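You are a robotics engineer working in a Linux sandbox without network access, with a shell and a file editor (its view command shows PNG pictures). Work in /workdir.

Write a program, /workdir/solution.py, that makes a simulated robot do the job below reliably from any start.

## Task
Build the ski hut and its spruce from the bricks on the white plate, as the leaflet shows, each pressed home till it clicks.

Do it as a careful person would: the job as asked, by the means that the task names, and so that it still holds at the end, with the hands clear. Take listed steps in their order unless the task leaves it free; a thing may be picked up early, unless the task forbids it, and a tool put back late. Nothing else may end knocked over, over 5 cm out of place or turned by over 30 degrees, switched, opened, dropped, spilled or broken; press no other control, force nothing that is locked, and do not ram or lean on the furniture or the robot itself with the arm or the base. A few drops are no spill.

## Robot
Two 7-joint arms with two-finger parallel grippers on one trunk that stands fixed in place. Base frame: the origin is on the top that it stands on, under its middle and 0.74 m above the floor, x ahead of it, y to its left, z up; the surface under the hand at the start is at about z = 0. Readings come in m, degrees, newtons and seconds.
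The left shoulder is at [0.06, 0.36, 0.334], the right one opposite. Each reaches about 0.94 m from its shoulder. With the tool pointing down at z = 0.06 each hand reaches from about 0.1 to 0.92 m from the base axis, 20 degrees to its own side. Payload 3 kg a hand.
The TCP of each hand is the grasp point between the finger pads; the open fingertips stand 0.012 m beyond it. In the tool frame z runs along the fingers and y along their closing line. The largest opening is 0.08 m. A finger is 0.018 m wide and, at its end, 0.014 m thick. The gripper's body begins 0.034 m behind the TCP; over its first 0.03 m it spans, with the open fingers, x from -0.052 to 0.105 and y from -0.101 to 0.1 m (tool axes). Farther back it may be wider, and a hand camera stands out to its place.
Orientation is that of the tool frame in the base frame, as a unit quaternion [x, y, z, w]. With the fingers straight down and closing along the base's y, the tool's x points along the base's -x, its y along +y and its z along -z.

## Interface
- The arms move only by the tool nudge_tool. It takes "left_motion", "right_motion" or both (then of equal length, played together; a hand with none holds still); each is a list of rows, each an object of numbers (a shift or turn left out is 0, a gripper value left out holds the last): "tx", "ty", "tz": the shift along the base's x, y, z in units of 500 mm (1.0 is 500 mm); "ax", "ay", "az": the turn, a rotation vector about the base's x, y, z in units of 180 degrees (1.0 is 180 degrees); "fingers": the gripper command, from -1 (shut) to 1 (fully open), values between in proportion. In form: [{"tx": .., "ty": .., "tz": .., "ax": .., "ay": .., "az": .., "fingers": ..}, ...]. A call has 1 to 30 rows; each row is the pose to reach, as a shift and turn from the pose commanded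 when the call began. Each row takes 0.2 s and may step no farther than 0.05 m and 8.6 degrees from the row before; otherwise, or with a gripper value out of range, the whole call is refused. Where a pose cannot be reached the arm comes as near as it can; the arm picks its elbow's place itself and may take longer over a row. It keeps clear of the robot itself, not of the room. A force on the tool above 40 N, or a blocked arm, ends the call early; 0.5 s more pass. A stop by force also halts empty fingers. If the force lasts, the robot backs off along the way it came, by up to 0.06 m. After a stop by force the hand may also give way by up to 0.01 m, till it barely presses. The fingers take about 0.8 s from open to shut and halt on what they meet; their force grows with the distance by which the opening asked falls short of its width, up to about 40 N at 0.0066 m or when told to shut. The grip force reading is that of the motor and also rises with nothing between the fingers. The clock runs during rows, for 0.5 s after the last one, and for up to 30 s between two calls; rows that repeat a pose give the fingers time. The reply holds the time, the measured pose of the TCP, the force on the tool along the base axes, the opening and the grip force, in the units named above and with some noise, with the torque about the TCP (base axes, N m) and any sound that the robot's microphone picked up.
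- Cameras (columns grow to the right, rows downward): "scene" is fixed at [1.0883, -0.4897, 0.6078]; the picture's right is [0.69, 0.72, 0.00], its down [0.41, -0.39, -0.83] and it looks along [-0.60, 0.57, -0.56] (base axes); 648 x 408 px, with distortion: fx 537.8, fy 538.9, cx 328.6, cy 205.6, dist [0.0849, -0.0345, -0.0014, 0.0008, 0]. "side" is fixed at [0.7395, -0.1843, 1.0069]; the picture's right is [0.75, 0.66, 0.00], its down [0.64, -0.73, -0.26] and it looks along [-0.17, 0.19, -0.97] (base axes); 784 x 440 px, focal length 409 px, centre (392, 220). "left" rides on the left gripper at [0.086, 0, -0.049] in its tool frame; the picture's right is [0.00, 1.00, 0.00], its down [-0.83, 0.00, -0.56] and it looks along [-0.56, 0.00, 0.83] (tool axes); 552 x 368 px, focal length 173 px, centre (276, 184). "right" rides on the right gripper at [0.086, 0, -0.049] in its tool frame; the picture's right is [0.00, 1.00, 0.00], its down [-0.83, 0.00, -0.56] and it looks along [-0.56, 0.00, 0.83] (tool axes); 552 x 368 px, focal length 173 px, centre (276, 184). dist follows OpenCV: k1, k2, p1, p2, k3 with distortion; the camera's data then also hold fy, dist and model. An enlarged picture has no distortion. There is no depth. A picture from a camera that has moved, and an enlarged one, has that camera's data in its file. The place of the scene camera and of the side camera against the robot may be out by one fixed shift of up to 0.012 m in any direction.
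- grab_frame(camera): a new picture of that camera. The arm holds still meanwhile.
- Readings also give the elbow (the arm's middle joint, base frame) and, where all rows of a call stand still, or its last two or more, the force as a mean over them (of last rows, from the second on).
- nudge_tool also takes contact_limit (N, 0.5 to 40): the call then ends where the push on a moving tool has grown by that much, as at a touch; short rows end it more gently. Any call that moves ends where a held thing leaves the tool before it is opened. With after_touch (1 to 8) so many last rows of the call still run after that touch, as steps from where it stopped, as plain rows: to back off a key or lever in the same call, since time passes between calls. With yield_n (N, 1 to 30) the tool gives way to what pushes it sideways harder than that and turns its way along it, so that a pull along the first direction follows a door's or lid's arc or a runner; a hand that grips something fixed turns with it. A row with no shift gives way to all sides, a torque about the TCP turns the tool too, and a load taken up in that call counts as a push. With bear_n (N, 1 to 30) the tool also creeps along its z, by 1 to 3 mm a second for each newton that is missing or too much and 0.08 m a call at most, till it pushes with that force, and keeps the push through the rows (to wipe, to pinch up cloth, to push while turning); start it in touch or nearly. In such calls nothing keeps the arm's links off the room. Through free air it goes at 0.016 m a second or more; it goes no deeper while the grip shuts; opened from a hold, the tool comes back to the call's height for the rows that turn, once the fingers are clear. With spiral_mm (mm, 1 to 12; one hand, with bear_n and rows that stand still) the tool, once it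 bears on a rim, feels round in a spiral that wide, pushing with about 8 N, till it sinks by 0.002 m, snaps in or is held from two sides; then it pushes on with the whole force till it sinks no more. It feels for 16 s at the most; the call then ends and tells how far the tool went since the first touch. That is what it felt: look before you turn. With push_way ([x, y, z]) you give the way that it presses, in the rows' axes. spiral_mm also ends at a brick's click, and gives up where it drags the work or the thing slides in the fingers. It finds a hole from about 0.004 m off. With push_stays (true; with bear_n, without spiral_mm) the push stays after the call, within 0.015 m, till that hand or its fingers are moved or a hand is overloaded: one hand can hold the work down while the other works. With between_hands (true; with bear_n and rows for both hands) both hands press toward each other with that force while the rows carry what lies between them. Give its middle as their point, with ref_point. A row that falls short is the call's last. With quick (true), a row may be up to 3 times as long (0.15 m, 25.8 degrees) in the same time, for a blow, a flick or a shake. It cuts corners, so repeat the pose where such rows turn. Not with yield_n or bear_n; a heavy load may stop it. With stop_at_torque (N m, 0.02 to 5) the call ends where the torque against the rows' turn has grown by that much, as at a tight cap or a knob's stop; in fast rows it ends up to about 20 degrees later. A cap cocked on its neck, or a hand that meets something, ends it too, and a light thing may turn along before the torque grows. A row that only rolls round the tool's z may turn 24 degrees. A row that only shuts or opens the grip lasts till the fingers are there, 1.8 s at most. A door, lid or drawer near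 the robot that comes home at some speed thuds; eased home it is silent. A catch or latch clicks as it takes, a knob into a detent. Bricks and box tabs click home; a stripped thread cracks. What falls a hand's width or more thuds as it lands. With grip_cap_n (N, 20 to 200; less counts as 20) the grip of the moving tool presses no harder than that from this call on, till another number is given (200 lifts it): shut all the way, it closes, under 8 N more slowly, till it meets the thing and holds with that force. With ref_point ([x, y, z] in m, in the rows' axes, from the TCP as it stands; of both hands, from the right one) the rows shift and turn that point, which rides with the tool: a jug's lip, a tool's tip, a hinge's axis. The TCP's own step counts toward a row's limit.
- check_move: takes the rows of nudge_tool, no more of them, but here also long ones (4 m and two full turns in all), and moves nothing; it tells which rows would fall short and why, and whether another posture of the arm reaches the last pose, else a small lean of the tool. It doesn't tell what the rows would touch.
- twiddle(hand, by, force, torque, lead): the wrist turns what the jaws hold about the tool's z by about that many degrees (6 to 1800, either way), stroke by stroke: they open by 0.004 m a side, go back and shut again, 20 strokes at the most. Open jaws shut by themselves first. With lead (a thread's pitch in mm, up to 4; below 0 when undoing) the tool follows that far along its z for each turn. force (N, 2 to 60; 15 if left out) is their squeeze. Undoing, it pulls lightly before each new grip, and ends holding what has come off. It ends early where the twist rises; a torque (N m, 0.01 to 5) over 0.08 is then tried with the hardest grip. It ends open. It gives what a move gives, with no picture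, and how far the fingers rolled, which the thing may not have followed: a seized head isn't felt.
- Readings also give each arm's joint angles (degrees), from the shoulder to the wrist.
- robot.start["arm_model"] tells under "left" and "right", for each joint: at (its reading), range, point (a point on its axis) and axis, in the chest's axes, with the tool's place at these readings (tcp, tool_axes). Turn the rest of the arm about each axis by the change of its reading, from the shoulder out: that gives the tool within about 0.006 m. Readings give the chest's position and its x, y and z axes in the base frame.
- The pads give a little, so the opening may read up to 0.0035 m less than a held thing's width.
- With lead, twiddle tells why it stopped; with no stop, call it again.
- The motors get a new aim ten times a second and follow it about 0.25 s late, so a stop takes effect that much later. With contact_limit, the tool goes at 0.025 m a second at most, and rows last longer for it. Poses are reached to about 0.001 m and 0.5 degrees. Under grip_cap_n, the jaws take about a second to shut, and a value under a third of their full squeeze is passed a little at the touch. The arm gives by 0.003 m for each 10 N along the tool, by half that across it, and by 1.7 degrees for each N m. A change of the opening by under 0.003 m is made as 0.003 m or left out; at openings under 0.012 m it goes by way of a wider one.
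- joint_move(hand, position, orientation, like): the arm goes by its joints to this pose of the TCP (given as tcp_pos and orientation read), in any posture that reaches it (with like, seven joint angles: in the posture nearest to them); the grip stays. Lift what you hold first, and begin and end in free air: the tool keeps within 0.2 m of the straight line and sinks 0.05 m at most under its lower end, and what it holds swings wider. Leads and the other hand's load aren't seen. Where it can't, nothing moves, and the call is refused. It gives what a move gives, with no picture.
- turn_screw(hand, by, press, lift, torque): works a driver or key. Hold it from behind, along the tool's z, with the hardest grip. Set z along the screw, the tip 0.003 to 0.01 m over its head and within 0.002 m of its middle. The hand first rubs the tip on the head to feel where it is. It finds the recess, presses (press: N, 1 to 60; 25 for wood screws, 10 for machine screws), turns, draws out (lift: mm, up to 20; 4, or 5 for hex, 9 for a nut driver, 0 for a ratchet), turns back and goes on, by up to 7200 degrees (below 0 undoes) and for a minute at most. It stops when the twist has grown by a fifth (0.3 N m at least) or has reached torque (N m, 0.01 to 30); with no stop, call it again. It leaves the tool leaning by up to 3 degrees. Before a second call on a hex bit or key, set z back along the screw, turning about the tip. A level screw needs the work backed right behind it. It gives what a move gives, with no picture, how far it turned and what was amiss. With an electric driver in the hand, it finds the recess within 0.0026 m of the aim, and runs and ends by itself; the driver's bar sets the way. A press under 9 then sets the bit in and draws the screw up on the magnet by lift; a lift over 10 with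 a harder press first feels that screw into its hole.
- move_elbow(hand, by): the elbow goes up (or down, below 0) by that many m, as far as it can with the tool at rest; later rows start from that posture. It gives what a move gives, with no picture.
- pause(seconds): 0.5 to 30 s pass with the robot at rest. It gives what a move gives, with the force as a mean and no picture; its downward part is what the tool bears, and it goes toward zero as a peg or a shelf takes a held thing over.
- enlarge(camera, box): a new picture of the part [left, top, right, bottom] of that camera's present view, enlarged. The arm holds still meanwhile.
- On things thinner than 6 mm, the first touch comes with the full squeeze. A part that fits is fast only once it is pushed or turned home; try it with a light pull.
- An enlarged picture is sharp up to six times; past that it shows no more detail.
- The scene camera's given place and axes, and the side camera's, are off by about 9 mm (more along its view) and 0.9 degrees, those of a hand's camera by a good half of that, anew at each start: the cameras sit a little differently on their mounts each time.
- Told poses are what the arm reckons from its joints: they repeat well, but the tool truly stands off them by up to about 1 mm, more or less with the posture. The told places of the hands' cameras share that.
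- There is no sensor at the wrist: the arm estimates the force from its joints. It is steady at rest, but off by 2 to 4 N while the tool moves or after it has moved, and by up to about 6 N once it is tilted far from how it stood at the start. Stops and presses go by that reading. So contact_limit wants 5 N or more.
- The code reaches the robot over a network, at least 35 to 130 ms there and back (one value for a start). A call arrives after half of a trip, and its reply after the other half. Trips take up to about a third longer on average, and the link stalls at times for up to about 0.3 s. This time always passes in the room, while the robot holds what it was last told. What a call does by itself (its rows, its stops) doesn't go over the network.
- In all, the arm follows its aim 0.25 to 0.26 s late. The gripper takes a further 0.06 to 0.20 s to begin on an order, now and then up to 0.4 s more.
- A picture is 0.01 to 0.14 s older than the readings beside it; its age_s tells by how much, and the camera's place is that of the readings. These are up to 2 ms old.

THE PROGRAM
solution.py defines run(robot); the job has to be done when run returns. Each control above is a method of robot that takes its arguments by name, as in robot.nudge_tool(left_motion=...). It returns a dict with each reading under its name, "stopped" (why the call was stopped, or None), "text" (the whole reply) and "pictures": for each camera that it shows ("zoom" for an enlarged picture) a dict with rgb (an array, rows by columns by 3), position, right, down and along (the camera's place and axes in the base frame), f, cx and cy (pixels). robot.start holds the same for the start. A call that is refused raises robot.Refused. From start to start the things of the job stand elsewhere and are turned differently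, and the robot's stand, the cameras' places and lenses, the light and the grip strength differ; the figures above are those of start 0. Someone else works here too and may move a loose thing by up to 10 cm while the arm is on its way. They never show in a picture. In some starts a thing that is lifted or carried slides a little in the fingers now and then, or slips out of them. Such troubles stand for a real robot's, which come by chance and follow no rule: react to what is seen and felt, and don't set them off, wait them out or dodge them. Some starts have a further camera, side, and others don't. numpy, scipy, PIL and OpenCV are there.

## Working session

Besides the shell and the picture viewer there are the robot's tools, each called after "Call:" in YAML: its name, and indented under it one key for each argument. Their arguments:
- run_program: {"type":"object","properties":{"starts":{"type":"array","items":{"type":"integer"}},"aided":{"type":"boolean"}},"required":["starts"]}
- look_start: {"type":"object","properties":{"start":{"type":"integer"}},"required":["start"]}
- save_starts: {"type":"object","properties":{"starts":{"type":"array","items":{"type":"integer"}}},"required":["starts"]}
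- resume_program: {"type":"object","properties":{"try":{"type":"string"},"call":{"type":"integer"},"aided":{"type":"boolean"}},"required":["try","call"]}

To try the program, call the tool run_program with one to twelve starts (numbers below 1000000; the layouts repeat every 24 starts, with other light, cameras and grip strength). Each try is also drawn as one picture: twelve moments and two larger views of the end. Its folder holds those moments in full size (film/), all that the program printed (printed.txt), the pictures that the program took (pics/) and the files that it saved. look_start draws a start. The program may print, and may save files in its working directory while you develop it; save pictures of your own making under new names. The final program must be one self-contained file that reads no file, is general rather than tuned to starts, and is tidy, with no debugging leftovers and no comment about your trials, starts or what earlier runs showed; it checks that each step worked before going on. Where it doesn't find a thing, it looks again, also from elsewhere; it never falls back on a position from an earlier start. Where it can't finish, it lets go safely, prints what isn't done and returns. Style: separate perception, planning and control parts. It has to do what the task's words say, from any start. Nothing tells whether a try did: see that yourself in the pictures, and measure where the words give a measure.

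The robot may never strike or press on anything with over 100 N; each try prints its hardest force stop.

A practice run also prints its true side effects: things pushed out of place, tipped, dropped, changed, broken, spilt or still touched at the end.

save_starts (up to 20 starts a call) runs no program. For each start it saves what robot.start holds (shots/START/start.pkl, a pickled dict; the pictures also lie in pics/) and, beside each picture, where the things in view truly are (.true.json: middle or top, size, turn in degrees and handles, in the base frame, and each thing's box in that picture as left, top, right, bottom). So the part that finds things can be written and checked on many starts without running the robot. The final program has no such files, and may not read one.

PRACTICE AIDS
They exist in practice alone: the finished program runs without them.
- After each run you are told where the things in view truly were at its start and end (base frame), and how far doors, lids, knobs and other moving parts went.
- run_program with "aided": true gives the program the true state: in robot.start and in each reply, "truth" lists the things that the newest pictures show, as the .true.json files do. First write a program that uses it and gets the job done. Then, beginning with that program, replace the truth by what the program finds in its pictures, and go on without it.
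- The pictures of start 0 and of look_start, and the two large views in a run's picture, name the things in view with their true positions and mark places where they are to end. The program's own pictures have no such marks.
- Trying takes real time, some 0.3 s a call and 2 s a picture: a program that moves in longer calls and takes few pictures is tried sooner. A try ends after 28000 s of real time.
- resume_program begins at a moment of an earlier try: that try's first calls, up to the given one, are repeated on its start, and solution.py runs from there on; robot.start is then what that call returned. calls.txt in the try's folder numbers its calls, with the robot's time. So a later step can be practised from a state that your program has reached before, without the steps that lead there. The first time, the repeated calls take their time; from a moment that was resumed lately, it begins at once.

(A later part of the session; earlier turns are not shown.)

```bash
cd /workdir && cat src/e_plan.py src/f_site.py
```

```text
# ======================================================================================
# Planning: clearance and paths
# ======================================================================================

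ROW_SHIFT, ROW_TURN = 0.04, 7.5 * DEG       # the longest step of one row
TRAVEL_HEIGHTS = (0.07, 0.11, 0.16, 0.24, 0.34)
KEEP_OFF = 0.098                            # the robot brings no hand nearer than this to the axis of an arm's foot
SQUEEZE = 3 * MM                            # how much of the safety margins may be given up in a tight place


def fixtures(chains):
    """The camera mast and the feet of the arms."""
    blocks = [Post.between((-0.062, -0.042, 0), (0.022, 0.042, 0.08)),
              Box.between((-0.13, -0.03, 0), (0.0, 0.03, 0.09)),
              Box.between((-0.11, -0.025, 0), (-0.01, 0.025, 1.2))]
    for chain in chains:
        foot = flat_pose(*chain.shoulder[:2], 0)
        blocks += [Box.between((-0.155, -0.096, 0), (0.0, 0.096, 0.025), foot),
                   Box.between((-0.155, -0.075, 0), (-0.01, 0.075, 0.14), foot)]
        blocks += [Post.between((-r, -r, 0), (r, r, top), foot) for r, top in ((0.072, 0.04), (0.066, 0.1), (0.059, 0.25))]
    return blocks


class Surroundings:
    """What one arm has to keep clear of: the table, big blocks, the other arm and bricks."""

    def __init__(self, chain, blocks, other_arm, bricks):
        self.chain, self.blocks, self.other_arm = chain, blocks, other_arm
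        self.crowns = np.concatenate([np.zeros((0, 3))] + [apply(b.pose, b.shape.crown) for b in bricks])

    def room(self, tools, joints, opening, load=None):
        """The least room beyond the safety margins at any of these poses; `load` is a brick in the tool frame."""
        chain, fingers = self.chain, finger_blocks(opening) + ([load.bulk] if load else [])
        tips = np.concatenate([block.corners() for block in fingers])
        body, tips = (np.einsum("nab,kb->nka", tools[:, :3, :3], p) + tools[:, None, :3, 3]
                      for p in (HAND_POINTS, tips))
        hand, balls = np.concatenate([body, tips], 1), chain.balls(joints)
        moving, own = chain.ball_link >= 2, chain.ball_link <= 1
        rooms = [math.inf if body[..., 2].min() > 5 * MM else -1]
        for block in self.blocks:
            if block.distance(tools[:, :3, 3]).min() < 0.2:
                rooms.append(block.distance(hand).min() - 7 * MM)
            rooms.append((block.distance(balls[:, moving]) - chain.ball_radius[moving]).min() - 5 * MM)
        centres, radii, axes = self.other_arm
        rooms.append((apart(hand[:, ::5], balls[:, own]) - chain.ball_radius[own]).min() - 20 * MM)
        rooms.append((apart(hand[:, ::5], centres[None]) - radii).min() - 22 * MM)
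        rooms.append((apart(balls, centres[None]) - radii - chain.ball_radius[:, None]).min() - 12 * MM)
        rooms.append(apart(body[..., :2], axes[None]).min() - KEEP_OFF)
        for tool, low_body, low_tip in zip(tools, body[..., 2].min(1), tips[..., 2].min(1)):
            away = np.linalg.norm(self.crowns[:, :2] - tool[:2, 3], axis=1)
            for blocks, low, span, margin in ((HAND_BLOCKS, low_body, 0.17, 5 * MM), (fingers, low_tip, 0.09, 0.6 * MM)):
                points = self.crowns[(away < span) & (self.crowns[:, 2] > low - 0.02)]
                if len(points):
                    points = apply(invert(tool), points)
                    rooms += [block.distance(points).min() - margin for block in blocks]
        return min(rooms)

    def allows(self, tools, opening, load=None, spare=0.0, seed=None):
        """Whether the arm can follow these poses, one after the other, and keep clear."""
        if not len(tools):
            return True
        joints, sound = self.chain.solve(tools, seed)
        smooth = len(tools) < 2 or np.abs(np.diff(joints, axis=0)).max() < 30 * DEG
        return bool(sound.all() and smooth and self.room(np.array(tools), joints, opening, load) >= spare)

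    def swing(self, start, end):
        """The glide between two poses that turns the hand the way round which its last joint allows."""
        (first, last), _ = self.chain.solve([start, end])
        turn = self.chain.sense * ((last[0] - last[6]) - (first[0] - first[6]))
        return glide(start, end, turn + wrapped(heading_of(end) - heading_of(start) - turn))

    def route(self, start, end, opening, load=None, floor=0.0):
        """Legs of poses from `start` to `end`: up, across as low as may be, and down. None if there are none."""
        def clear(leg, spare):
            inner = [tool for tool in leg if min(np.linalg.norm((tool - other)[:2, 3]) for other in (start, end)) > 0.07]
            return self.allows(leg, opening, load, -SQUEEZE) and self.allows(inner, opening, load, spare)

        lowest = max(floor, (max if load else min)(start[2, 3], end[2, 3]))
        heights = [lowest] + [height for height in TRAVEL_HEIGHTS if height > lowest + 0.02]
        sidesteps = [(reach * math.cos(a), reach * math.sin(a), 0) for reach in (0.11, 0.22) for a in np.arange(8) * 45 * DEG]
        for height, detour in sorted(itertools.product(heights, (False, True)), key=lambda way: way[0] + 0.1 * way[1]):
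            a, b = (raised(tool, max(0, height - tool[2, 3])) for tool in (start, end))
            up, down = glide(start, a), glide(b, end)
            if not (clear(up, 0) and clear(down, 0)):
                continue
            vias = [shifted(tool, step) for tool in (a, b) for step in sidesteps] if detour else [a]
            for via in sorted(vias, key=lambda via: gap(a, via)[0] + gap(via, b)[0]):
                across = self.swing(a, via), self.swing(via, b)
                if all(clear(leg, 8 * MM) for leg in sorted(across, key=len)):
                    return [leg for leg in (up, *across, down) if leg]
        return None


def apart(points, others):
    return np.linalg.norm(points[:, :, None] - others[:, None], axis=-1)


def wrapped(angle):
    return (angle + math.pi) % (2 * math.pi) - math.pi


def tool_pose(position, heading, tilt=0.0, roll=0.0):
    """Fingers down, turned to `heading`; a tilt above zero lifts the camera's side of the hand."""
    return pose(position, (0, 0, heading)) @ pose(rotvec=(roll, tilt, 0)) @ FINGERS_DOWN


def heading_of(tool):
    return math.atan2(-tool[0, 1], tool[1, 1])


def glide(start, end, turn=None):
    """Poses a row apart from `start` (left out) to `end`, turning about the vertical by `turn`."""
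    if max(gap(start, end)) < 1e-6:
        return []
    heading = heading_of(start)
    turn = wrapped(heading_of(end) - heading) if turn is None else turn
    first, last = (rotvec_of(flat_pose(0, 0, -heading_of(tool)) @ tool @ invert(FINGERS_DOWN)) for tool in (start, end))
    shift = end[:3, 3] - start[:3, 3]
    count = math.ceil(max(np.linalg.norm(shift) / ROW_SHIFT, math.hypot(turn, np.linalg.norm(last - first)) / ROW_TURN))
    return [pose(start[:3, 3] + t * shift, (0, 0, heading + t * turn)) @ pose(rotvec=first + t * (last - first)) @ FINGERS_DOWN
            for t in np.arange(1, count + 1) / count]


# ======================================================================================
# Planning: grasps and transfers
# ======================================================================================

PICK_RISE, SEAT_RISE = 0.06, 0.032          # how far from a loose brick, and above a seat, the hand waits and looks
PICK_SLACK, RELEASE_SLACK = 0.014, 0.007    # how much wider than the brick the fingers open
WIDEST = 0.08
SHALLOW_DEPTH = 4.5 * MM
TILTS = np.array([0, 12, -12, 24, -22, 35]) * DEG


@dataclass(eq=False)
class Grasp:
    tool: np.ndarray        # the tool's pose in the brick's frame
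    width: float
    cost: float
    hover: float = 0.0      # how far above its seat the brick must be let go; 0 if the grip can press it home
    askew: bool = False     # the fingers aren't square to the brick, which shifts and turns as they shut

    def opening(self, slack):
        return min(WIDEST, self.width + slack)


def square_grasp(shape, degrees, tilt, low, offset, hover=0.0):
    """Fingers that close along the brick's y turned by `degrees`, with their lowest edge `low` above its foot."""
    tool = tool_pose((offset, 0, low + TIP * math.cos(tilt) + 0.009 * abs(math.sin(tilt))), degrees * DEG, tilt)
    tool = shifted(tool, -0.6 * TIP * tool[:3, 2] * (1, 1, 0))
    width = np.ptp(shape.corners @ tool[:3, 1])
    return Grasp(tool, width, 0.04 * abs(tilt) / DEG + 0.5 * (width > 0.05) + 0.7 * (shape is LONG and offset != 0), hover)


def square_grasps(shape):
    """Ways to hold an upright brick by two opposite walls, the plainest first."""
    grasps = []
    for degrees in range(0, 360, 30 if shape is ROUND else 180 if shape is SLOPE else 90):
        offsets = (-6 * MM,) if shape is SLOPE else (0, -0.014, 0.014) if shape is LONG and degrees % 180 == 0 else (0,)
        for offset in offsets:
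            low = 1.5 * MM if shape is FLAT else STUD_HEIGHT + 3.5 * MM
            grasps += [square_grasp(shape, degrees, tilt, low, offset) for tilt in TILTS]
            if shape is not FLAT:
                grasps.append(square_grasp(shape, degrees, 0, shape.height - SHALLOW_DEPTH, offset,
                                           hover=STUD_HEIGHT + SHALLOW_DEPTH + 1.0 * MM))
    return sorted(grasps, key=lambda grasp: grasp.cost)


def askew_grasp(shape, heading, tilt, roll, ahead, aside):
    """Any grip round the brick, as low as the table allows; None if the fingers wouldn't get hold of it."""
    tool, level = tool_pose((0, 0, 0), heading, tilt, roll), tool_pose((0, 0, 0), heading)
    middle = np.array([-4 * MM if shape is SLOPE else 0, 0, 0])
    tool[:3, 3] = middle + apply(level, (ahead, aside, 0)) - 0.6 * TIP * tool[:3, 2] * (1, 1, 0)
    width = 2 * np.abs((shape.corners - tool[:3, 3]) @ level[:3, 1]).max()
    tips = [apply(tool, block.corners())[:, 2].min() for block in finger_blocks(width + PICK_SLACK)[::2]]
    rise = max(1.5 * MM - min(tips), 6 * MM - apply(tool, HAND_POINTS)[:, 2].min())
    if width > WIDEST - 7 * MM or np.mean(tips) + rise > (2.5 * MM if shape is FLAT else 10 * MM):
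        return None
    period = 180 if shape in (LONG, SLOPE) else 90
    off_square = 0 if shape is ROUND else abs((heading / DEG + period / 2) % period - period / 2)
    cost = 1 + 0.02 * off_square + (0.02 * abs(tilt) + 0.1 * abs(roll)) / DEG + (0.1 * abs(ahead) + 0.03 * abs(aside)) / MM
    return Grasp(raised(tool, rise), width, cost, askew=True)


GRASPS = {shape: square_grasps(shape) for shape in SHAPES}
ASKEW_RANGE = np.array([(-180 * DEG, -25 * DEG, -7 * DEG, -8 * MM, -18 * MM), (180 * DEG, 50 * DEG, 7 * DEG, 8 * MM, 18 * MM)])


@dataclass
class Hold:
    """One arm with one grasp at one place."""
    side: str
    grasp: Grasp
    frame: np.ndarray       # the brick's pose there
    at_seat: bool = False
    room: float = -math.inf
    cost: float = math.inf

    @property
    def tool(self):
        return self.frame @ self.grasp.tool

    @property
    def entry(self):
        """Where the hand waits and looks before it goes in."""
        if self.at_seat:
            return raised(self.tool, SEAT_RISE + self.grasp.hover)
        return shifted(self.tool, PICK_RISE * unit((0, 0, 1) - self.tool[:3, 2]))

    def judged(self, around):
        """Works out the room and the cost; a hold that the arm can't get to keeps an endless cost."""
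        chain, tool = around[self.side].chain, raised(self.tool, self.grasp.hover if self.at_seat else 0)
        if np.linalg.norm((tool[:3, 3] - 0.207 * tool[:3, 2] - chain.shoulder)[:2]) > 0.81:
            return self
        tools = np.array([tool, (tool + self.entry) / 2, self.entry])
        joints, sound = chain.solve(tools)
        to_limit = np.minimum(joints - chain.low, chain.high - joints).min()
        if sound.all() and to_limit > 9 * DEG:
            self.room = around[self.side].room(tools, joints, self.grasp.opening(RELEASE_SLACK if self.at_seat else PICK_SLACK))
            if self.room > (0 if self.at_seat else -SQUEEZE if self.grasp.askew else 1.5 * MM):
                strain = max(0, 1 - to_limit / (30 * DEG)) + max(0, 1 - (joints[:, 3].min() - 36 * DEG) / (25 * DEG))
                self.cost = 0.5 * strain + 0.8 * max(0, 1 - self.room / (12 * MM))
        return self


def feasible(holds):
    return [hold for hold in holds if hold.cost < math.inf]


@dataclass
class Transfer:
    brick: Brick
    take: Hold
    put: Hold
    seat: Brick = None      # None where the brick is only set down on the table


class Planner:
    """Chooses the arm, the grasp and, where one grasp can't do it, a place to set the brick down between."""

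    def __init__(self, site):
        self.site, self.random = site, np.random.default_rng(0)
        self.failures = []      # holds that were tried in vain

    def bad_marks(self, hold):
        return sum(hold.side == other.side and np.all(np.less(gap(hold.tool, other.tool), (0.012, 10 * DEG)))
                   for other in self.failures)

    def seat_holds(self, seat, site):
        """The ways to bring a brick to its seat: with a grip that can press it home if there is one."""
        frame, screens, around = site.plate @ seat.pose, [brick.bulk for brick in site.assembly()], site.surroundings()
        top = apply(raised(frame, 8 * MM), seat.shape.crown)
        for shallow in (False, True):
            holds = feasible(Hold(side, grasp, frame, at_seat=True).judged(around)
                             for side in around for grasp in GRASPS[seat.shape] if bool(grasp.hover) == shallow)
            for hold in holds:
                hidden = np.any([screen.hides(apply(hold.tool, CAMERA_PLACE), top) for screen in screens], 0).mean()
                hold.cost += hold.grasp.cost + 3 * hidden + 0.3 * (hold.side != site.working) + self.bad_marks(hold)
            if holds:
                return sorted(holds, key=lambda hold: hold.cost)
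        return []

    def direct(self, brick, puts, around):
        """The ways to take the brick with one of the grasps that suit its seat, as (cost, take, put)."""
        ways = []
        for put in puts:
            if len(ways) > 3 and put.cost > min(way[0] for way in ways):
                break
            for take in feasible(Hold(put.side, put.grasp, frame).judged(around) for frame in brick.shape.alike(brick.pose)):
                distance, turn = gap(take.frame, put.frame)
                if self.bad_marks(take) < 2:
                    ways.append((put.cost + take.cost + distance + 0.1 * turn + self.bad_marks(take), take, put))
        return sorted(ways, key=lambda way: way[0])

    def passable(self, transfer, around):
        take, put = transfer.take, transfer.put
        load, around = transfer.brick.moved(invert(take.tool)), around[take.side]
        return (around.route(take.entry, put.entry, take.grasp.width, load) is not None and
                around.route(self.site.rest_pose(take.side), take.entry, take.grasp.opening(PICK_SLACK)) is not None)

    def awkward_holds(self, brick, around):
        """A search for any grip on a brick that can't be taken squarely."""
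        def merit(hold):
            return min(hold.room, 12 * MM) - (1.5 * hold.grasp.cost + 5 * self.bad_marks(hold)) * MM

        holds = []
        for side in around:
            tried, samples = [], self.random.uniform(*ASKEW_RANGE, (500, 5))
            for spread in (0.12, 0.08, 0.05, 0.03, 0):
                grasps = [askew_grasp(brick.shape, *sample) for sample in samples]
                tried += [(Hold(side, grasp, brick.pose).judged(around), sample) for grasp, sample in zip(grasps, samples) if grasp]
                tried = sorted((entry for entry in tried if entry[0].room > -1), key=lambda entry: -merit(entry[0]))[:12]
                samples = np.repeat([sample for _, sample in tried], 8, 0).reshape(-1, 5)
                samples += self.random.normal(size=samples.shape) * spread * np.ptp(ASKEW_RANGE, axis=0) * (0.25, 1, 2, 2, 2)
                samples[:, 1:] = samples[:, 1:].clip(*ASKEW_RANGE[:, 1:])
            holds += feasible(hold for hold, _ in tried)
        return sorted(holds, key=merit, reverse=True)

    def relay(self, brick, puts, around, askew):
        """A transfer to a free spot from which one of the `puts`, if there are any, can take the brick on."""
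        if askew:
            takes = self.awkward_holds(brick, around)
        else:
            takes = feasible(Hold(side, grasp, brick.pose).judged(around)
                             for side in around for grasp in GRASPS[brick.shape] if not grasp.hover)
            takes = sorted((take for take in takes if self.bad_marks(take) < 2),
                           key=lambda take: take.cost + take.grasp.cost + self.bad_marks(take))
        spots = self.site.free_spots(brick)
        detour = sum(weight * np.linalg.norm(spots - frame[:2, 3], axis=1) for weight, frame in ((1, brick.pose), (1.5, self.site.plate)))
        takes, tries = takes[:5], 0
        for spot, turn in itertools.product(spots[np.argsort(detour)][:60], np.array([0, 45, -45, 90, -90, 135, -135, 180]) * DEG):
            there = Brick(brick.shape, brick.colour, flat_pose(*spot, yaw_of(brick.pose) + turn))
            for take in takes:
                put = Hold(take.side, take.grasp, there.pose).judged(around)
                if put.cost < 0.4:
                    if not puts or any(onward.cost < 0.4 for _, onward, _ in self.direct(there, puts[:6], around)):
                        if self.passable(Transfer(brick, take, put), around):
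                            return Transfer(brick, take, put)
                        takes = takes[1:] + takes[:1]
                        tries += 1
                    break
            if tries > 8:
                break
        return None

    def way_to_set_down(self, side, tool, load):
        """A hold on the nearest free spot where the arm can leave the brick that it has, or None."""
        around, spots = self.site.surroundings(), self.site.free_spots()
        grasp = Grasp(invert(load.pose), np.ptp(apply(load.pose, load.shape.corners)[:, 1]), 0)
        spots = spots[np.argsort(np.linalg.norm(spots - tool[:2, 3], axis=1))]
        for spot, turn in itertools.product(spots, np.array([0, 45, -45, 90, -90]) * DEG):
            put = Hold(side, grasp, flat_pose(*spot, yaw_of(tool @ load.pose) + turn)).judged(around)
            if put.cost < 0.4 and not self.bad_marks(put) and around[side].route(tool, put.entry, grasp.width, load) is not None:
                return put
        return None

    def next_transfer(self, seats):
        """The next transfer that brings one of these seats nearer to being filled, or None."""
        site, options, relays = self.site, [], []
        for seat in seats:
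            puts = self.seat_holds(seat, site)
            for brick in (brick for brick in site.loose if puts and brick.like(seat)):
                around = site.surroundings(without=brick)
                options += [(cost, Transfer(brick, take, put, seat), around) for cost, take, put in self.direct(brick, puts, around)]
                relays.append((brick, puts, around))
        for _, transfer, around in sorted(options, key=lambda option: option[0])[:6]:
            if self.passable(transfer, around):
                return transfer
        return next(filter(None, (self.relay(*relay, askew) for askew in (False, True) for relay in relays)), None)

    def trouble_with(self, plate):
        """How hard the open seats would be to fill with the plate in this pose."""
        site, total = copy.copy(self.site), 0.0
        site.plate, site.loose, site.working = plate, [], None
        for seat in (seat for seat in SEATS if seat not in self.site.built):
            holds = self.seat_holds(seat, site)
            total += holds[0].cost + 3 * bool(holds[0].grasp.hover) if holds else 100
            site.built = site.built + [seat]
        return total


# ======================================================================================
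# What is known about the site
# ======================================================================================

class Site:
    """The robot's picture of its table: the plate, the bricks on and off it, and what stands around."""

    def __init__(self, chains):
        self.chains = chains
        self.fixtures = fixtures(chains.values())
        self.furniture = []
        self.plate = None
        self.built = []         # the seats that are filled, in the plate's frame
        self.loose = []
        self.ground = []        # points where bricks were seen lying: the table is sound between them
        self.working = None     # the arm that is out over the table; the other one is parked

    def rest_pose(self, side):
        shoulder = self.chains[side].shoulder
        return tool_pose((0.40, shoulder[1] + math.copysign(0.12, shoulder[1]), 0.42), 0)

    def model(self):
        """The plate with what is built on it, in the plate's frame."""
        return [PLATE, *self.built]

    def assembly(self):
        return [] if self.plate is None else [brick.moved(self.plate) for brick in self.model()]

    def safe_height(self):
        """The height at which a hand with a brick passes over all that is built, wherever that stands."""
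        return max(brick.pose[2, 3] + brick.shape.height for brick in [*self.model(), *self.loose]) + 0.04

    def missing(self):
        """The open seats for which no loose brick is known."""
        spare, seats = list(self.loose), []
        for seat in (seat for seat in SEATS if seat not in self.built):
            brick = next((brick for brick in spare if brick.like(seat)), None)
            spare.remove(brick) if brick else seats.append(seat)
        return seats

    def note(self, brick):
        """Enters a brick that was just seen, in place of any that was thought to lie there."""
        self.loose = [other for other in self.loose if gap(other.pose, brick.pose)[0] > 0.024] + [brick]
        self.ground.append(brick.pose[:2, 3])

    def surroundings(self, without=None):
        """For each arm, what it has to keep clear of while the other one is parked."""
        bricks = self.assembly() + [brick for brick in self.loose if brick is not without]
        around = {}
        for side, other in itertools.permutations(self.chains):
            chain, rest = self.chains[other], self.rest_pose(other)
            hand = apply(rest, [(0, -0.06, -0.06), (0, 0.06, -0.06), (0.07, 0, -0.06), (0, 0, -0.02)])
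            balls = np.vstack([chain.balls(chain.solve(rest)[0])[0], hand]), np.append(chain.ball_radius, [0.06] * 4)
            axes = np.array([c.shoulder[:2] for c in self.chains.values()])
            around[side] = Surroundings(self.chains[side], self.fixtures + self.furniture, (*balls, axes), bricks)
        return around

    def free_spots(self, without=None):
        """Places on the table, as (x, y), with room to set a brick down."""
        hull = cv2.convexHull(np.float32(self.ground))
        spots = grid(*[np.arange(low, high, 0.03) for low, high in zip(hull[:, 0].min(0), hull[:, 0].max(0))], [0.01])
        spots = spots[[cv2.pointPolygonTest(hull, (float(x), float(y)), False) >= 0 for x, y, _ in spots]]
        blocks = [brick.bulk for brick in self.assembly() + self.loose if brick is not without]
        for block in blocks + self.fixtures + self.furniture:
            spots = spots[block.distance(spots) > 0.055]
        return spots[:, :2]
```

```bash
cd /workdir && cat src/g_arm.py src/h_job.py
```

```text
# ======================================================================================
# Control: one arm, its fingers and its camera
# ======================================================================================

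WRIGGLE = 3.5 * DEG         # a twist to and fro that lets a brick slide on the studs while the plate stays


class Hindered(Exception):
    """A step didn't come out as planned."""


class Link:
    """The line to the robot; it keeps the newest readings and counts the clicks that are heard."""

    def __init__(self, robot):
        self.robot, self.reading, self.clicks = robot, robot.start, 0

    def call(self, control, **arguments):
        try:
            reply = getattr(self.robot, control)(**arguments)
        except self.robot.Refused as refusal:
            raise Hindered(f"{control} was refused: {refusal}") from refusal
        if "left_tcp_pos" in reply:
            self.reading = reply
        self.clicks += any(line.startswith("heard") and "click" in line for line in reply["text"].splitlines())
        return reply


class Arm:
    MOST_ROWS = 20

    def __init__(self, link, side):
        self.link, self.side = link, side
        self.chain = Chain(link.reading["arm_model"][side], chest_pose(link.reading))
        self.lens = link.reading["pictures"][side]
        self.mount = invert(self.tool) @ camera_pose(self.lens)
        self.correction = np.eye(4)         # from the camera's pose as told to its true one

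    def read(self, name):
        return np.array(self.link.reading[f"{self.side}_{name}"], float)

    @property
    def tool(self):
        return pose(self.read("tcp_pos"), Rotation.from_quat(self.read("orientation")).as_rotvec())

    @property
    def opening(self):
        return float(self.read("opening"))

    # ---- motion

    def send(self, steps, opening=None, **options):
        """Plays rows of (shift, rotation vector), each counted from the pose commanded so far."""
        rows = [dict(zip(("tx", "ty", "tz", "ax", "ay", "az"), np.append(np.divide(shift, 0.5), np.divide(turn, math.pi)).tolist()))
                for shift, turn in steps]
        if opening is not None:
            rows[0]["fingers"] = float(np.clip(2 * opening / WIDEST - 1, -1, 1))
        return self.link.call("nudge_tool", **{f"{self.side}_motion": rows}, **options)

    def follow(self, poses, opening=None, **options):
        """Moves through the poses; raises Hindered if the arm is stopped or falls short."""
        for first in range(0, len(poses), self.MOST_ROWS):
            start, part = self.tool, poses[first:first + self.MOST_ROWS]
            part = glide(start, part[0])[:-1] + part
            reply = self.send([(p[:3, 3] - start[:3, 3], rotvec_of(p @ invert(start))) for p in part], opening, **options)
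            if reply["stopped"]:
                raise Hindered(f"the {self.side} arm was stopped: {reply['stopped']}")
            distance, angle = gap(self.tool, part[-1])
            if distance > 6 * MM or angle > 3 * DEG:
                raise Hindered(f"the {self.side} arm fell short by {distance / MM:.0f} mm")

    def go(self, target, opening=None, **options):
        self.follow(glide(self.tool, target), opening, **options)

    def settle(self, target, offset, share):
        """Makes that share of a small move, by way of a pose `offset` from its end so that the joints come unstuck."""
        start = self.tool
        step = invert(start) @ target
        target = start @ pose(share * step[:3, 3], share * rotvec_of(step))
        via = shifted(target, offset) @ flat_pose(0, 0, 0.6 * DEG)
        self.send([(p[:3, 3] - start[:3, 3], rotvec_of(p @ invert(start))) for p in (via, via, target)])

    def press(self, free, limit, drag=None):
        """Pushes straight down, `free` of the way through air, till a click is heard or the force reaches `limit`.

        Once in touch, the tool wriggles aside and round by `drag` (x, y, angle). The push is taken off at the end.
        """
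        start, idle, clicks = self.tool, self.read("wrist_force")[2], self.link.clicks
        course, ordered, step = start, np.zeros((2, 3)), free + 2 * MM

        def beyond(frame):
            return np.array([self.tool[:3, 3] - frame[:3, 3], rotvec_of(self.tool @ invert(frame))])

        while self.link.clicks == clicks and self.read("wrist_force")[2] - idle < limit and -ordered[0, 2] < free + 0.024:
            move = -beyond(course)
            move[0, 2] = -step
            rows = [move / 2, move]
            if drag is not None and self.read("wrist_force")[2] - idle > 2.5:
                move, twist = np.array([(*drag[:2], 0), (0, 0, drag[2])]), np.array([(0, 0, 0), (0, 0, WRIGGLE)])
                rows = [move * (k + 1) / 24 + twist * (-1) ** (k // 2) * min(1, (23 - k) // 2 / 4) for k in range(24)]
                course, drag = shifted(start, move[0]) @ flat_pose(0, 0, -drag[2]), None
            if self.send(rows)["stopped"]:
                return
            ordered, step = ordered + move, 2 * MM
            say("press", np.round(ordered[0] * 1e3, 1), np.round(beyond(start)[0] * 1e3, 1), np.round(beyond(start)[1] / DEG, 1), self.read("wrist_force"))
        self.send([beyond(start) - ordered])

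    def set_fingers(self, opening):
        self.send([((0, 0, 0), (0, 0, 0))], opening)

    def right_elbow(self):
        """Brings the elbow back over the arm's plane, where the planner expects it."""
        (wanted,), _ = self.chain.solve(self.tool)
        if abs(self.read("joint angles")[2] * DEG - wanted[2]) > 25 * DEG:
            self.link.call("move_elbow", hand=self.side, by=0.2)

    # ---- camera

    def _view(self, picture):
        blocks = finger_blocks(self.opening) + HAND_BLOCKS[:1]
        return View.of(picture, self.correction, [block.moved(self.tool) for block in blocks])

    def look(self):
        return self._view(self.link.call("grab_frame", camera=self.side)["pictures"][self.side])

    def look_at(self, point, radius):
        """An enlarged view of what lies within `radius` of the point."""
        size = np.array(self.lens["rgb"].shape[1::-1])
        wide = View(self.lens["rgb"], self.tool @ self.mount @ self.correction, self.lens["f"], size / 2)
        pixels = wide.project(point + radius * np.vstack([np.eye(3), -np.eye(3)]) * (1, 1, 0.5))
        half = size / 2 * np.clip((np.ptp(pixels, axis=0) / size).max(), 1 / 6, 1)
        middle = np.clip((pixels.min(0) + pixels.max(0)) / 2, half, size - half)
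        box = np.rint([*(middle - half), *(middle + half)]).astype(int).tolist()
        return self._view(self.link.call("enlarge", camera=self.side, box=box)["pictures"]["zoom"])


# ======================================================================================
# Control: looking over the site
# ======================================================================================

LOOKOUT_HEIGHT = 0.38
LOOKOUTS = [(0.62, 0.06, -25), (0.25, 0.10, -90)]          # x, y and heading of the left hand; the right one mirrors them
MORE_LOOKOUTS = [(0.30, 0.22, 0), (0.66, 0.22, 40), (0.42, -0.12, -60), (0.50, 0.0, -150)]
UNCALIBRATED = np.array([1.0, 1.0, 8 * MM, 1.5 * DEG, 1.5 * DEG, 9.0])


class Crew:
    """The two arms at their site: one moves at a time, along planned routes."""

    def __init__(self, robot):
        self.link = Link(robot)
        self.arms = {side: Arm(self.link, side) for side in ("left", "right")}
        self.site = Site({side: arm.chain for side, arm in self.arms.items()})

    def get_ready(self):
        for side, arm in self.arms.items():
            arm.go(raised(arm.tool, self.site.rest_pose(side)[2, 3] - arm.tool[2, 3]), WIDEST)
            arm.go(self.site.rest_pose(side))

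    def park(self):
        side = self.site.working
        if side:
            self.travel(self.arms[side], self.site.rest_pose(side))
            self.site.working = None

    def use(self, side):
        if self.site.working != side:
            self.park()
            self.site.working = side
        return self.arms[side]

    def travel(self, arm, target, opening=None, load=None):
        around = self.site.surroundings()[arm.side]
        legs = around.route(arm.tool, target, opening or arm.opening, load, self.site.safe_height())
        if legs is None:
            raise Hindered(f"the {arm.side} arm has no clear way")
        for leg in legs:
            arm.follow(leg, opening)
        arm.right_elbow()


class Surveyor:
    """Fills in the site from the hand cameras."""

    def __init__(self, crew):
        self.crew, self.site = crew, crew.site
        self.sightings = {side: [] for side in crew.arms}

    def tour(self, lookouts, sides=None):
        """Brings a hand to each of the lookouts that it can reach, and yields its arm there."""
        for side in sides or sorted(self.crew.arms, key=lambda side: side != self.site.working):
            sense = 1 if side == "left" else -1
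            for x, y, heading in lookouts:
                arm = self.crew.use(side)
                try:
                    self.crew.travel(arm, tool_pose((x, sense * y, LOOKOUT_HEIGHT), sense * heading * DEG, 20 * DEG), WIDEST)
                except Hindered as trouble:
                    print(f"A lookout is passed over: {trouble}.")
                    continue
                yield arm

    def survey(self):
        """Finds the furniture and the plate, calibrates the cameras and then finds the bricks."""
        views = []
        for arm in self.tour(LOOKOUTS):
            views.append((arm, arm.look()))
            self.sight_plate(arm, views[-1][1])
        self.map_room([view for _, view in views])
        for arm in self.tour(MORE_LOOKOUTS) if self.site.plate is None else ():
            if self.sight_plate(arm, arm.look()):
                break
        if self.site.plate is None:
            raise Hindered("the white plate isn't found")
        for side in sorted(self.crew.arms, key=lambda side: side != self.site.working):
            self.calibrate_camera(self.crew.use(side))
            for arm in self.tour(LOOKOUTS, [side]):
                self.scan(arm)
        for arm, view in views:
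            view.camera = view.camera @ arm.correction
        self.map_room([view for _, view in views])

    def map_room(self, views):
        foot, score = find_leaflet(views)
        leaflet = leaflet_blocks(foot)
        self.site.furniture = leaflet + find_bins(views, leaflet + self.site.fixtures)
        self.site.ground += list(apply(foot, [(-0.2, 0, 0), (0.2, 0, 0)])[:, :2])
        self.site.ground += [chain.shoulder[:2] for chain in self.site.chains.values()]

    def sight_plate(self, arm, view):
        """Looks for the bare plate from afar and notes the sighting for the camera's calibration."""
        for guess in TableMap(view, self.site.fixtures).plate_guesses()[:3]:
            close = arm.look_at(guess[:3, 3], 0.1)
            fit = locate(close, [PLATE], guess, 0.012, 6 * DEG, freedom=UNCALIBRATED)
            if fit.quality > TRUSTED:
                self.note_plate(arm, close, fit)
                return True
        return False

    def note_plate(self, arm, view, fit):
        known = fit.pose if self.site.plate is None else self.site.plate
        frame = min(BASE.alike(fit.pose), key=lambda frame: gap(frame, known)[1])
        self.sightings[arm.side].append((view.camera @ invert(arm.correction), invert(view.camera) @ frame))
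        self.site.plate = flat_pose(*frame[:2, 3], yaw_of(frame))

    def calibration_poses(self, arm):
        """Four poses close over the plate, with the hand turned as differently as it can be."""
        around, options = self.site.surroundings()[arm.side], []
        outward = self.site.plate[:3, 3] - arm.chain.shoulder
        outward[2] = 0
        spot = self.site.plate[:3, 3] - unit(outward) * max(0, np.linalg.norm(outward) - 0.74)
        for turn in range(12):
            for height in (0.09, 0.14, 0.2):
                tool = tool_pose(spot + (0, 0, height), turn * 30 * DEG)
                tool = tool @ pose((0, 0.03 * (-1) ** turn, 0))
                if around.allows([tool], WIDEST, spare=0.015):
                    options.append((arm.chain.solve(tool)[0][0, 6], tool))
                    break
        options.sort(key=lambda option: option[0])
        return [options[k][1] for k in np.unique(np.linspace(0.5, len(options) - 1, 4).astype(int))] if options else []

    def calibrate_camera(self, arm):
        sightings = self.sightings[arm.side]
        for tool in self.calibration_poses(arm):
            if sightings:
                arm.correction, self.site.plate, misfit = calibrate(sightings, self.site.plate)
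            self.crew.travel(arm, tool, WIDEST)
            view = arm.look_at(self.site.plate[:3, 3], 0.085)
            fit = locate(view, [PLATE], self.site.plate, 0.012, 2 * DEG, freedom=UNCALIBRATED)
            if fit.quality > TRUSTED:
                self.note_plate(arm, view, fit)
        arm.correction, self.site.plate, misfit = calibrate(sightings, self.site.plate)

    def track_plate(self, arm):
        """Finds the plate with what is built on it, also if it was pushed away; tells whether it was found."""
        site = self.site
        view = arm.look_at(site.plate[:3, 3], 0.1)
        fit = locate(view, site.model(), site.plate, 6 * MM, 2 * DEG)
        if not is_sound(view, site.model(), fit):
            table = TableMap(arm.look(), site.fixtures + site.furniture)
            guesses = table.assembly_guesses(site.model(), site.plate)[:4]
            view = arm.look_at(guesses[0][:3, 3], 0.11)
            fit = max((locate(view, site.model(), guess, 0.018, 7 * DEG) for guess in guesses), key=lambda fit: fit.quality)
            if not is_sound(view, site.model(), fit):
                return False
        frames = [fit.pose] if site.built else BASE.alike(fit.pose)
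        site.plate = levelled(min(frames, key=lambda frame: gap(frame, site.plate)[1]))
        return True

    def review(self):
        """Looks the site over again, from as many places as it takes to find the plate and all the bricks."""
        found = False
        for arm in itertools.chain(self.look_over(self.site.working), self.tour(LOOKOUTS), self.tour(MORE_LOOKOUTS)):
            found = found or self.track_plate(arm)
            self.scan(arm)
            if found and not self.site.missing():
                return
        if not found:
            raise Hindered("the white plate isn't found")

    def look_over(self, side):
        """Lifts the working hand to where it sees far around, and yields its arm there."""
        if side:
            arm = self.crew.arms[side]
            around = self.site.surroundings()[side]
            for height in (0.3, 0.22, 0.15):
                if around.allows(glide(arm.tool, raised(arm.tool, height - arm.tool[2, 3])), WIDEST):
                    arm.go(raised(arm.tool, height - arm.tool[2, 3]), WIDEST)
                    yield arm
                    break

    def scan(self, arm, near=None):
        """Brings the list of loose bricks up to date with what this hand's camera sees."""
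        site = self.site
        table = TableMap(arm.look(), site.fixtures + site.furniture + site.assembly())
        site.loose = [brick for brick in site.loose if not table.is_bare(brick)]
        table.explain(site.loose)
        for spot in itertools.islice(table.spots(), 40):
            if not site.missing() and (near is None or math.dist(spot[:2], near[:2]) > 0.08):
                continue
            brick, _ = identify(arm.look_at(spot, 0.055), spot, site.assembly())
            if brick:
                site.note(brick)
                table.explain([brick])
```

```bash
cd /workdir && cat src/i_build.py src/j_run.py dev_log.py exp_tail.py
```

```text
# ======================================================================================
# Control: handling one brick
# ======================================================================================

PRESS_LIMIT = 35.0          # newtons
SUNK = 2 * MM               # a brick that stands lower than this over its seat has taken in the studs
EMPTY = 0.02                # fingers that are shut further than this hold no brick


def stray(shape, offset):
    """How far sideways, at most, the offset takes a corner of the brick's foot."""
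    foot = shape.corners[shape.corners[:, 2] == 0]
    return np.linalg.norm((apply(offset, foot) - foot)[:, :2], axis=1).max()


def clear_side(seat, built):
    """The diagonal, in the plate's frame, that leads from the seat away from any bricks beside it."""
    middle, way = apply(seat.pose, (0, 0, 0.5 * PLATE_HEIGHT)), np.array([1.0, 1.0, 0.0])
    for axis in (0, 1):
        beside = middle + np.eye(3)[axis] * (np.abs(seat.pose[axis, :2]) @ seat.shape.half + 2 * MM)
        if any(other.shape.block.moved(other.pose).distance(beside) <= 0 for other in built):
            way[axis] = -1
    return way


class Handler:
    """Picks, sets down and seats bricks with the working arm."""

    def __init__(self, crew, surveyor):
        self.crew, self.site, self.surveyor = crew, crew.site, surveyor
        self.load = None        # the brick in the fingers, in the tool frame

    @property
    def arm(self):
        return self.crew.arms[self.site.working]

    def held(self):
        if self.arm.opening < EMPTY:
            raise Hindered(f"the {self.load} has slipped out")
        return self.load.moved(self.arm.tool)

    def let_go(self, slack):
        self.arm.set_fingers(min(WIDEST, self.arm.opening + slack))
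        self.load = None

    # ---- on the table

    def pick(self, brick, take):
        arm, site = self.crew.use(take.side), self.site
        self.crew.travel(arm, take.entry, take.grasp.opening(PICK_SLACK))
        self.surveyor.scan(arm, near=brick.pose[:3, 3])
        fit = locate(arm.look_at(brick.bulk.pose[:3, 3], 0.05), alone(brick), take.frame, 0.008, 6 * DEG, site.assembly())
        site.loose = [other for other in site.loose if gap(other.pose, brick.pose)[0] > 0.02]
        if fit.quality < TRUSTED:
            raise Hindered(f"the {brick} isn't where it was")
        take.frame = levelled(fit.pose)
        if take.judged(site.surroundings()).room < -SQUEEZE - MM:
            raise Hindered(f"there is no room round the {brick}")
        arm.go(shifted(take.tool, 0.5 * (take.entry - take.tool)[:3, 3]))
        arm.go(take.tool, contact_limit=9)
        arm.set_fingers(0)
        if arm.opening < EMPTY:
            raise Hindered(f"the fingers have missed the {brick}")
        self.load = Brick(brick.shape, brick.colour, invert(arm.tool) @ take.frame)
        self.load.pose[1, 3] = 0
        arm.go(take.entry)

    def set_down(self, put):
        arm, load = self.arm, self.load
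        self.crew.travel(arm, put.entry, load=load)
        if not TableMap(arm.look(), [self.held()]).is_bare(Brick(load.shape, "", put.frame), seen=0.3):
            raise Hindered("the spot for the brick isn't free")
        lowest = apply(put.tool @ load.pose, load.shape.corners)[:, 2].min()
        arm.go(raised(put.tool, 0.012 - lowest))
        arm.send([((0, 0, -0.004 * k), (0, 0, 0)) for k in (1, 2, 3)], contact_limit=7)
        spot = self.held().bulk.pose[:3, 3]
        self.let_go(PICK_SLACK)
        arm.go(put.entry)
        brick, _ = identify(arm.look_at(spot, 0.06), spot, self.site.assembly(), [load.shape])
        if brick is None:
            raise Hindered(f"the {load} isn't seen where it was set down")
        self.site.note(brick)

    # ---- on the plate

    def sight_plate(self, view, screens=()):
        site = self.site
        fit = locate(view, site.model(), site.plate, 5 * MM, 1.5 * DEG, screens)
        if not is_sound(view, site.model(), fit, screens):
            raise Hindered("the plate isn't where it was")
        site.plate = levelled(fit.pose, fit.pose[2, 3])

    def sight(self, seat, radius=0.055):
        """Measures the held brick and the plate in one picture; gives the brick's pose in its seat's frame."""
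        site, arm = self.site, self.arm
        view = arm.look_at((self.held().bulk.pose[:3, 3] + apply(site.plate, seat.pose[:3, 3])) / 2, radius)
        fit = locate_held(view, arm.tool, self.load, site.assembly())
        if fit.quality < TRUSTED - 0.1:
            raise Hindered(f"the {self.load} has moved in the fingers")
        self.load.pose = invert(arm.tool) @ fit.pose
        self.sight_plate(view, [self.held()])
        return invert(site.plate @ seat.pose) @ fit.pose

    def aim(self, seat, height, aside=0.0):
        """The tool's pose that has the held brick so high over its seat and so far off its neighbours."""
        shift = clear_side(seat, self.site.built) * aside + (0, 0, height)
        return self.site.plate @ shifted(seat.pose, shift) @ invert(self.load.pose)

    def align(self, seat, height):
        """Corrects and looks till the held brick hangs squarely over its seat; gives its height there."""
        for share, tolerance in ((1, 0.45), (0.5, 0.45), (0.5, 0.5), (0.5, 0.55), (0.5, 0.6), (0.5, 0.7)):
            target = self.aim(seat, height)
            self.arm.settle(target, (self.aim(seat, height + 3 * MM, 1.2 * MM) - target)[:3, 3], share)
            offset = self.sight(seat)
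            if stray(seat.shape, offset) < tolerance * MM and abs(offset[2, 3] - height) < 1 * MM:
                break
        return offset[2, 3]

    def place(self, seat, put):
        site, arm, clicks = self.site, self.arm, self.crew.link.clicks
        overview = raised(put.entry, max(0, site.safe_height() - put.entry[2, 3]))
        self.crew.travel(arm, overview, load=self.load)
        self.sight(seat, 0.06 + 0.6 * gap(overview, put.tool)[0])
        height = put.grasp.hover or STUD_HEIGHT + 2 * MM
        arm.go(self.aim(seat, BRICK_HEIGHT + STUD_HEIGHT + 4 * MM, 2 * MM))
        arm.go(self.aim(seat, height + 3 * MM, 2 * MM), contact_limit=9)
        self.sight(seat)
        for drag in (None, np.zeros(3), np.zeros(3)):
            hanging = self.align(seat, height)
            if put.grasp.hover:
                break
            arm.press(hanging - STUD_HEIGHT, PRESS_LIMIT, drag)
            if self.crew.link.clicks > clicks or self.sight(seat)[2, 3] < SUNK:
                break
        self.let_go(RELEASE_SLACK)
        arm.go(raised(arm.tool, SEAT_RISE))
        for attempt in range(5):
            if self.crew.link.clicks > clicks:
                site.built.append(seat)
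                self.sight_plate(arm.look_at(apply(site.plate, seat.pose[:3, 3]), 0.07))
                return
            self.press_from_above(seat, attempt)
        raise Hindered(f"the {seat} hasn't clicked")

    def press_from_above(self, seat, attempt):
        """Presses a brick that rests over its seat with the shut fingers, drawing it into line as they touch it."""
        site, arm = self.site, self.arm
        view = arm.look_at(apply(site.plate, seat.bulk.pose[:3, 3]), 0.055)
        fit = locate(view, alone(seat), site.plate @ raised(seat.pose, 0.7 * STUD_HEIGHT), 5 * MM, 6 * DEG, site.assembly(), RESTING)
        self.sight_plate(view, [Brick(seat.shape, seat.colour, fit.pose)])
        if fit.quality < TRUSTED - 0.1:
            raise Hindered(f"the {seat} isn't over its seat")
        home = site.plate @ seat.pose
        offset, drag = invert(home) @ fit.pose, None
        say("rests", ps(offset))
        if attempt or stray(seat.shape, offset) > 0.8 * MM:
            spot = seat.shape.studs.mean(0)
            drag = np.append((1.3 + 0.3 * attempt) * (apply(home, spot) - apply(fit.pose, spot))[:2], -yaw_of(offset))
        top = apply(fit.pose, seat.shape.studs.mean(0)) + (0, 0, STUD_HEIGHT + TIP + 2 * MM)
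        arm.go(tool_pose(top + (0, 0, 0.012), heading_of(arm.tool)), 0)
        arm.set_fingers(0)
        arm.go(tool_pose(top, heading_of(arm.tool)))
        arm.press(2 * MM, PRESS_LIMIT, drag)
        arm.go(raised(arm.tool, 0.025), 0.04)


# ======================================================================================
# Control: the job, step by step
# ======================================================================================

MOST_SETBACKS = 8           # for one brick


class Builder:
    def __init__(self, robot):
        self.crew = Crew(robot)
        self.site, self.surveyor, self.planner = self.crew.site, Surveyor(self.crew), Planner(self.crew.site)
        self.handler = Handler(self.crew, self.surveyor)

    def build(self):
        self.crew.get_ready()
        self.surveyor.survey()
        self.site.plate = min(BASE.alike(self.site.plate), key=self.planner.trouble_with)
        self.go_on()

    def go_on(self):
        for seats in STEPS.values():
            while any(seat not in self.site.built for seat in seats):
                self.fill_one([seat for seat in seats if seat not in self.site.built])

    def fill_one(self, seats):
        """Gets a brick onto one of these seats, whatever goes wrong on the way."""
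        unsure = bool(self.site.missing())
        for _ in range(MOST_SETBACKS):
            try:
                if unsure:
                    self.recover()
                unsure = False
                if self.advance(seats):
                    self.planner.failures.clear()
                    return
            except Hindered as trouble:
                print(f"Setback: {trouble}.")
                unsure = True
        raise Hindered(f"the {seats[0]} can't be brought home")

    def advance(self, seats):
        """Carries out the next transfer; tells whether it has filled a seat."""
        transfer = self.planner.next_transfer(seats)
        if transfer is None:
            raise Hindered(f"no way is found to bring the {seats[0]} to its place")
        hold = transfer.take
        try:
            self.handler.pick(transfer.brick, hold)
            hold = transfer.put
            self.handler.place(transfer.seat, hold) if transfer.seat else self.handler.set_down(hold)
        except Hindered:
            self.planner.failures.append(hold)
            raise
        return transfer.seat is not None

    def wind_up(self):
        """Lets go of any brick, takes the hands away and reports what is left undone."""
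        for step in (self.free_hand, self.free_hand, self.crew.park):
            try:
                step()
            except Hindered as trouble:
                print(f"While winding up: {trouble}.")
        undone = [str(seat) for seat in SEATS if seat not in self.site.built]
        print(f"Not built in: {', '.join(undone)}." if undone else "The hut and the spruce are built; every brick is home.")

    def recover(self):
        """Draws the hand back, frees it and looks the site over again."""
        self.free_hand()
        self.surveyor.review()

    def free_hand(self):
        handler, site = self.handler, self.site
        if site.working is None:
            return
        arm = handler.arm
        if arm.opening < EMPTY:
            handler.load = None
        arm.go(raised(arm.tool, max(0, site.safe_height() - arm.tool[2, 3])))
        if handler.load:
            put = self.planner.way_to_set_down(arm.side, arm.tool, handler.load)
            if put is None:
                raise Hindered(f"there is no spot to leave the {handler.load}")
            self.planner.failures.append(put)
            handler.set_down(put)


def run(robot):
    builder = Builder(robot)
    try:
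        builder.build()
    except Hindered as trouble:
        print(f"The job is given up: {trouble}.")
    builder.wind_up()
# ---- development logging (not part of the final program)
import pickle,time,traceback
LOG={'views':[],'fits':[],'notes':[]};T0=time.time();CUR={}
def ps(T):
    r=Rotation.from_matrix(T[:3,:3]).as_euler('xyz',degrees=True)
    return '(%.2f %.2f %.2f | %.2f %.2f %.2f)'%(*(T[:3,3]*1000),*r)
def say(*a):
    LOG['notes'].append('%6.1f v%d '%(CUR['link'].reading['time_s'] if 'link' in CUR else 0,len(LOG['views'])-1)+' '.join(str(x) for x in a))
_view0=Arm._view
def _view1(self,picture):
    v=_view0(self,picture);v.index=len(LOG['views']);CUR['link']=self.link
    LOG['views'].append(dict(side=self.side,jpg=cv2.imencode('.jpg',v.rgb,[1,97,cv2.IMWRITE_JPEG_SAMPLING_FACTOR,cv2.IMWRITE_JPEG_SAMPLING_FACTOR_444])[1],camera=v.camera.copy(),told=camera_pose(picture),focal=v.focal,centre=v.centre,tool=self.tool,opening=self.opening,t=self.link.reading['time_s'],truth=self.link.reading.get('truth')))
    return v
Arm._view=_view1
def mdl(m): return [(b.shape.name,b.colour,b.pose.copy()) if isinstance(b,Brick) else ('box',b.half,b.pose) for b in m]
_locate0=locate
def locate(view,model,guess,*a,**k):
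    f=_locate0(view,model,guess,*a,**k)
    LOG['fits'].append(dict(view=view.index,model=mdl(model),guess=guess.copy(),pose=f.pose.copy(),q=f.quality,screens=mdl(a[2]) if len(a)>2 else []))
    say('locate',model[0],len(model),ps(f.pose),'q %.2f (%.2f %.2f)'%(f.quality,f.share(f.wire.on_stud),f.share(~f.wire.on_stud)));return f
_identify0=identify
def identify(view,spot,*a,**k):
    t=time.process_time();b,q=_identify0(view,spot,*a,**k)
    LOG['fits'].append(dict(view=view.index,spot=spot.copy(),model=mdl([Brick(b.shape,b.colour,np.eye(4))]) if b else None,pose=b.pose.copy() if b else None,q=q))
    say('identify',np.round(spot[:2],3),b,ps(b.pose) if b else '','q %.2f cpu %.1f'%(q,time.process_time()-t));return b,q
_cal0=calibrate
def calibrate(s,p):
    r=_cal0(s,p);say('calibrate',len(s),ps(r[0]),ps(r[1]),'misfit %.2f'%(r[2]*1000));return r
_fl0=find_leaflet
def find_leaflet(v):
    r=_fl0(v);say('leaflet',ps(r[0]),round(r[1],2));return r
_fb0=find_bins
def find_bins(*a):
    r=_fb0(*a);say('bins',[(ps(b.pose),np.round(b.half,3).tolist()) for b in r]);return r
_tr0=Crew.travel
def _tr1(self,arm,target,*a,**k):
    CUR['link']=self.link;CUR['site']=self.site
    try: return _tr0(self,arm,target,*a,**k)
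    finally: say('travel',arm.side,np.round(target[:3,3],3),round(heading_of(target)/DEG),'q',np.round(arm.read('joint angles')).astype(int).tolist(),'want',np.round(arm.chain.solve(target)[0][0]/DEG).astype(int).tolist())
Crew.travel=_tr1
def finish():
    s=CUR.get('site')
    if s: LOG['site']=dict(plate=s.plate,loose=mdl(s.loose),furniture=mdl(s.furniture),built=[SEATS.index(b) for b in s.built])
    pickle.dump(LOG,open('log.pkl','wb'));open('notes.txt','w').write('\n'.join(LOG['notes'])+'\n')
    print('real %.0f s, cpu %.0f s, %d views'%(time.time()-T0,time.process_time(),len(LOG['views'])))
_lh0=locate_held
def locate_held(view,tool,load,screens):
    t=time.process_time();f=_lh0(view,tool,load,screens)
    LOG['fits'].append(dict(view=view.index,model=mdl(alone(load)),pose=f.pose.copy(),q=f.quality,screens=mdl(screens)))
    say('  held',load,ps(invert(tool)@f.pose),'q %.2f'%f.quality);return f
_sl0=Handler.sight
def _sl1(self,*a):
    o=_sl0(self,*a);say('    off seat',ps(o));return o
Handler.sight=_sl1
_call0=Link.call
def _call1(self,control,**a):
    CUR['link']=self
    try: r=_call0(self,control,**a)
    finally: CUR['calls']=CUR.get('calls',0)+1
    heard=[l for l in r['text'].split('\n') if 'heard' in l]
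    if r.get('stopped') or heard: say('!!',control,r.get('stopped'),heard)
    if r.get('truth'):
        LOG.setdefault('truth',[]).append((r.get('time_s') or self.reading['time_s'],CUR['calls'],[(t['name'],t.get('centre'),t.get('yaw'),t.get('tilt')) for t in r['truth']]))
    return r
Link.call=_call1
_adv0=Builder.advance
def _adv1(self,seats):
    s=self.site;CUR['site']=s
    LOG.setdefault('states',[]).append(dict(call=CUR.get('calls',0),plate=s.plate.copy(),loose=mdl(s.loose),furniture=mdl(s.furniture),built=[SEATS.index(b) for b in s.built],ground=[np.array(g) for g in s.ground],working=s.working,arms={k:(a.correction.copy(),a.mount.copy()) for k,a in self.crew.arms.items()}))
    say('STATE',len(LOG['states'])-1,'call',CUR.get('calls',0))
    return _adv0(self,seats)
Builder.advance=_adv1
_hi0=Hindered.__init__
def _hi1(self,*a):
    _hi0(self,*a);say('HINDERED',*a)
Hindered.__init__=_hi1
_nt0=Planner.next_transfer
def _nt1(self,seats):
    t=time.process_time();T=_nt0(self,seats)
    if T:
        g=T.take.grasp
        say('PLAN',T.brick,np.round(T.brick.pose[:2,3],3),T.take.side,'seat %s'%SEATS.index(T.seat) if T.seat else 'relay to %s'%np.round(T.put.frame[:2,3],2),'grasp',ps(g.tool),'hover' if g.hover else '','askew' if g.askew else '','room %.0f %.0f'%(T.take.room*1e3,T.put.room*1e3),'cpu %.1f'%(time.process_time()-t))
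    return T
Planner.next_transfer=_nt1
_sf0=Arm.set_fingers
def _sf1(self,o):
    _sf0(self,o);say('fingers',round(o,4),self.opening,self.read('grasp_force'),ps(self.tool))
Arm.set_fingers=_sf1
_lg0=Handler.let_go
def _lg1(self,slack):
    if slack==RELEASE_SLACK and CUR.get('seat') is not None and self.crew.link.clicks>CUR['clicks']:
        say('BIAS');self.sight(CUR['seat'])
    _lg0(self,slack)
Handler.let_go=_lg1
_pl0=Handler.place
def _pl1(self,seat,put):
    CUR['seat']=seat;CUR['clicks']=self.crew.link.clicks
    _pl0(self,seat,put)
Handler.place=_pl1
STATE=None
MOST_SETBACKS=5
def run(robot):
    if STATE:
        import base64
        st=pickle.loads(base64.b64decode(STATE));SH={s.name:s for s in (BASE,)+SHAPES}
        unm=lambda m:[Box(p,c) if n=='box' else Brick(SH[n],c,p) for n,c,p in m]
        class R:
            def __getattr__(s,n): return getattr(robot,n)
        r=R();r.start=dict(robot.start);r.start['pictures']={k:robot.grab_frame(camera=k)['pictures'][k] for k in ('left','right')}
        b=Builder(r);s=b.site;s.plate=st['plate'];s.loose=unm(st['loose']);s.furniture=unm(st['furniture']);s.built=[SEATS[k] for k in st['built']];s.ground=st['ground'];s.working=st['working']
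        for k,(c,m) in st['arms'].items(): b.crew.arms[k].correction=c;b.crew.arms[k].mount=m
        CUR['calls']=st['call']+2;CUR['site']=s;job=b.go_on
    else:
        b=Builder(robot);job=b.build
    try: job()
    except Hindered as t: print('GIVEN UP',t)
    except Exception: print(traceback.format_exc()[-500:])
    try: b.wind_up()
    except Exception: print(traceback.format_exc()[-500:])
    finish()
```

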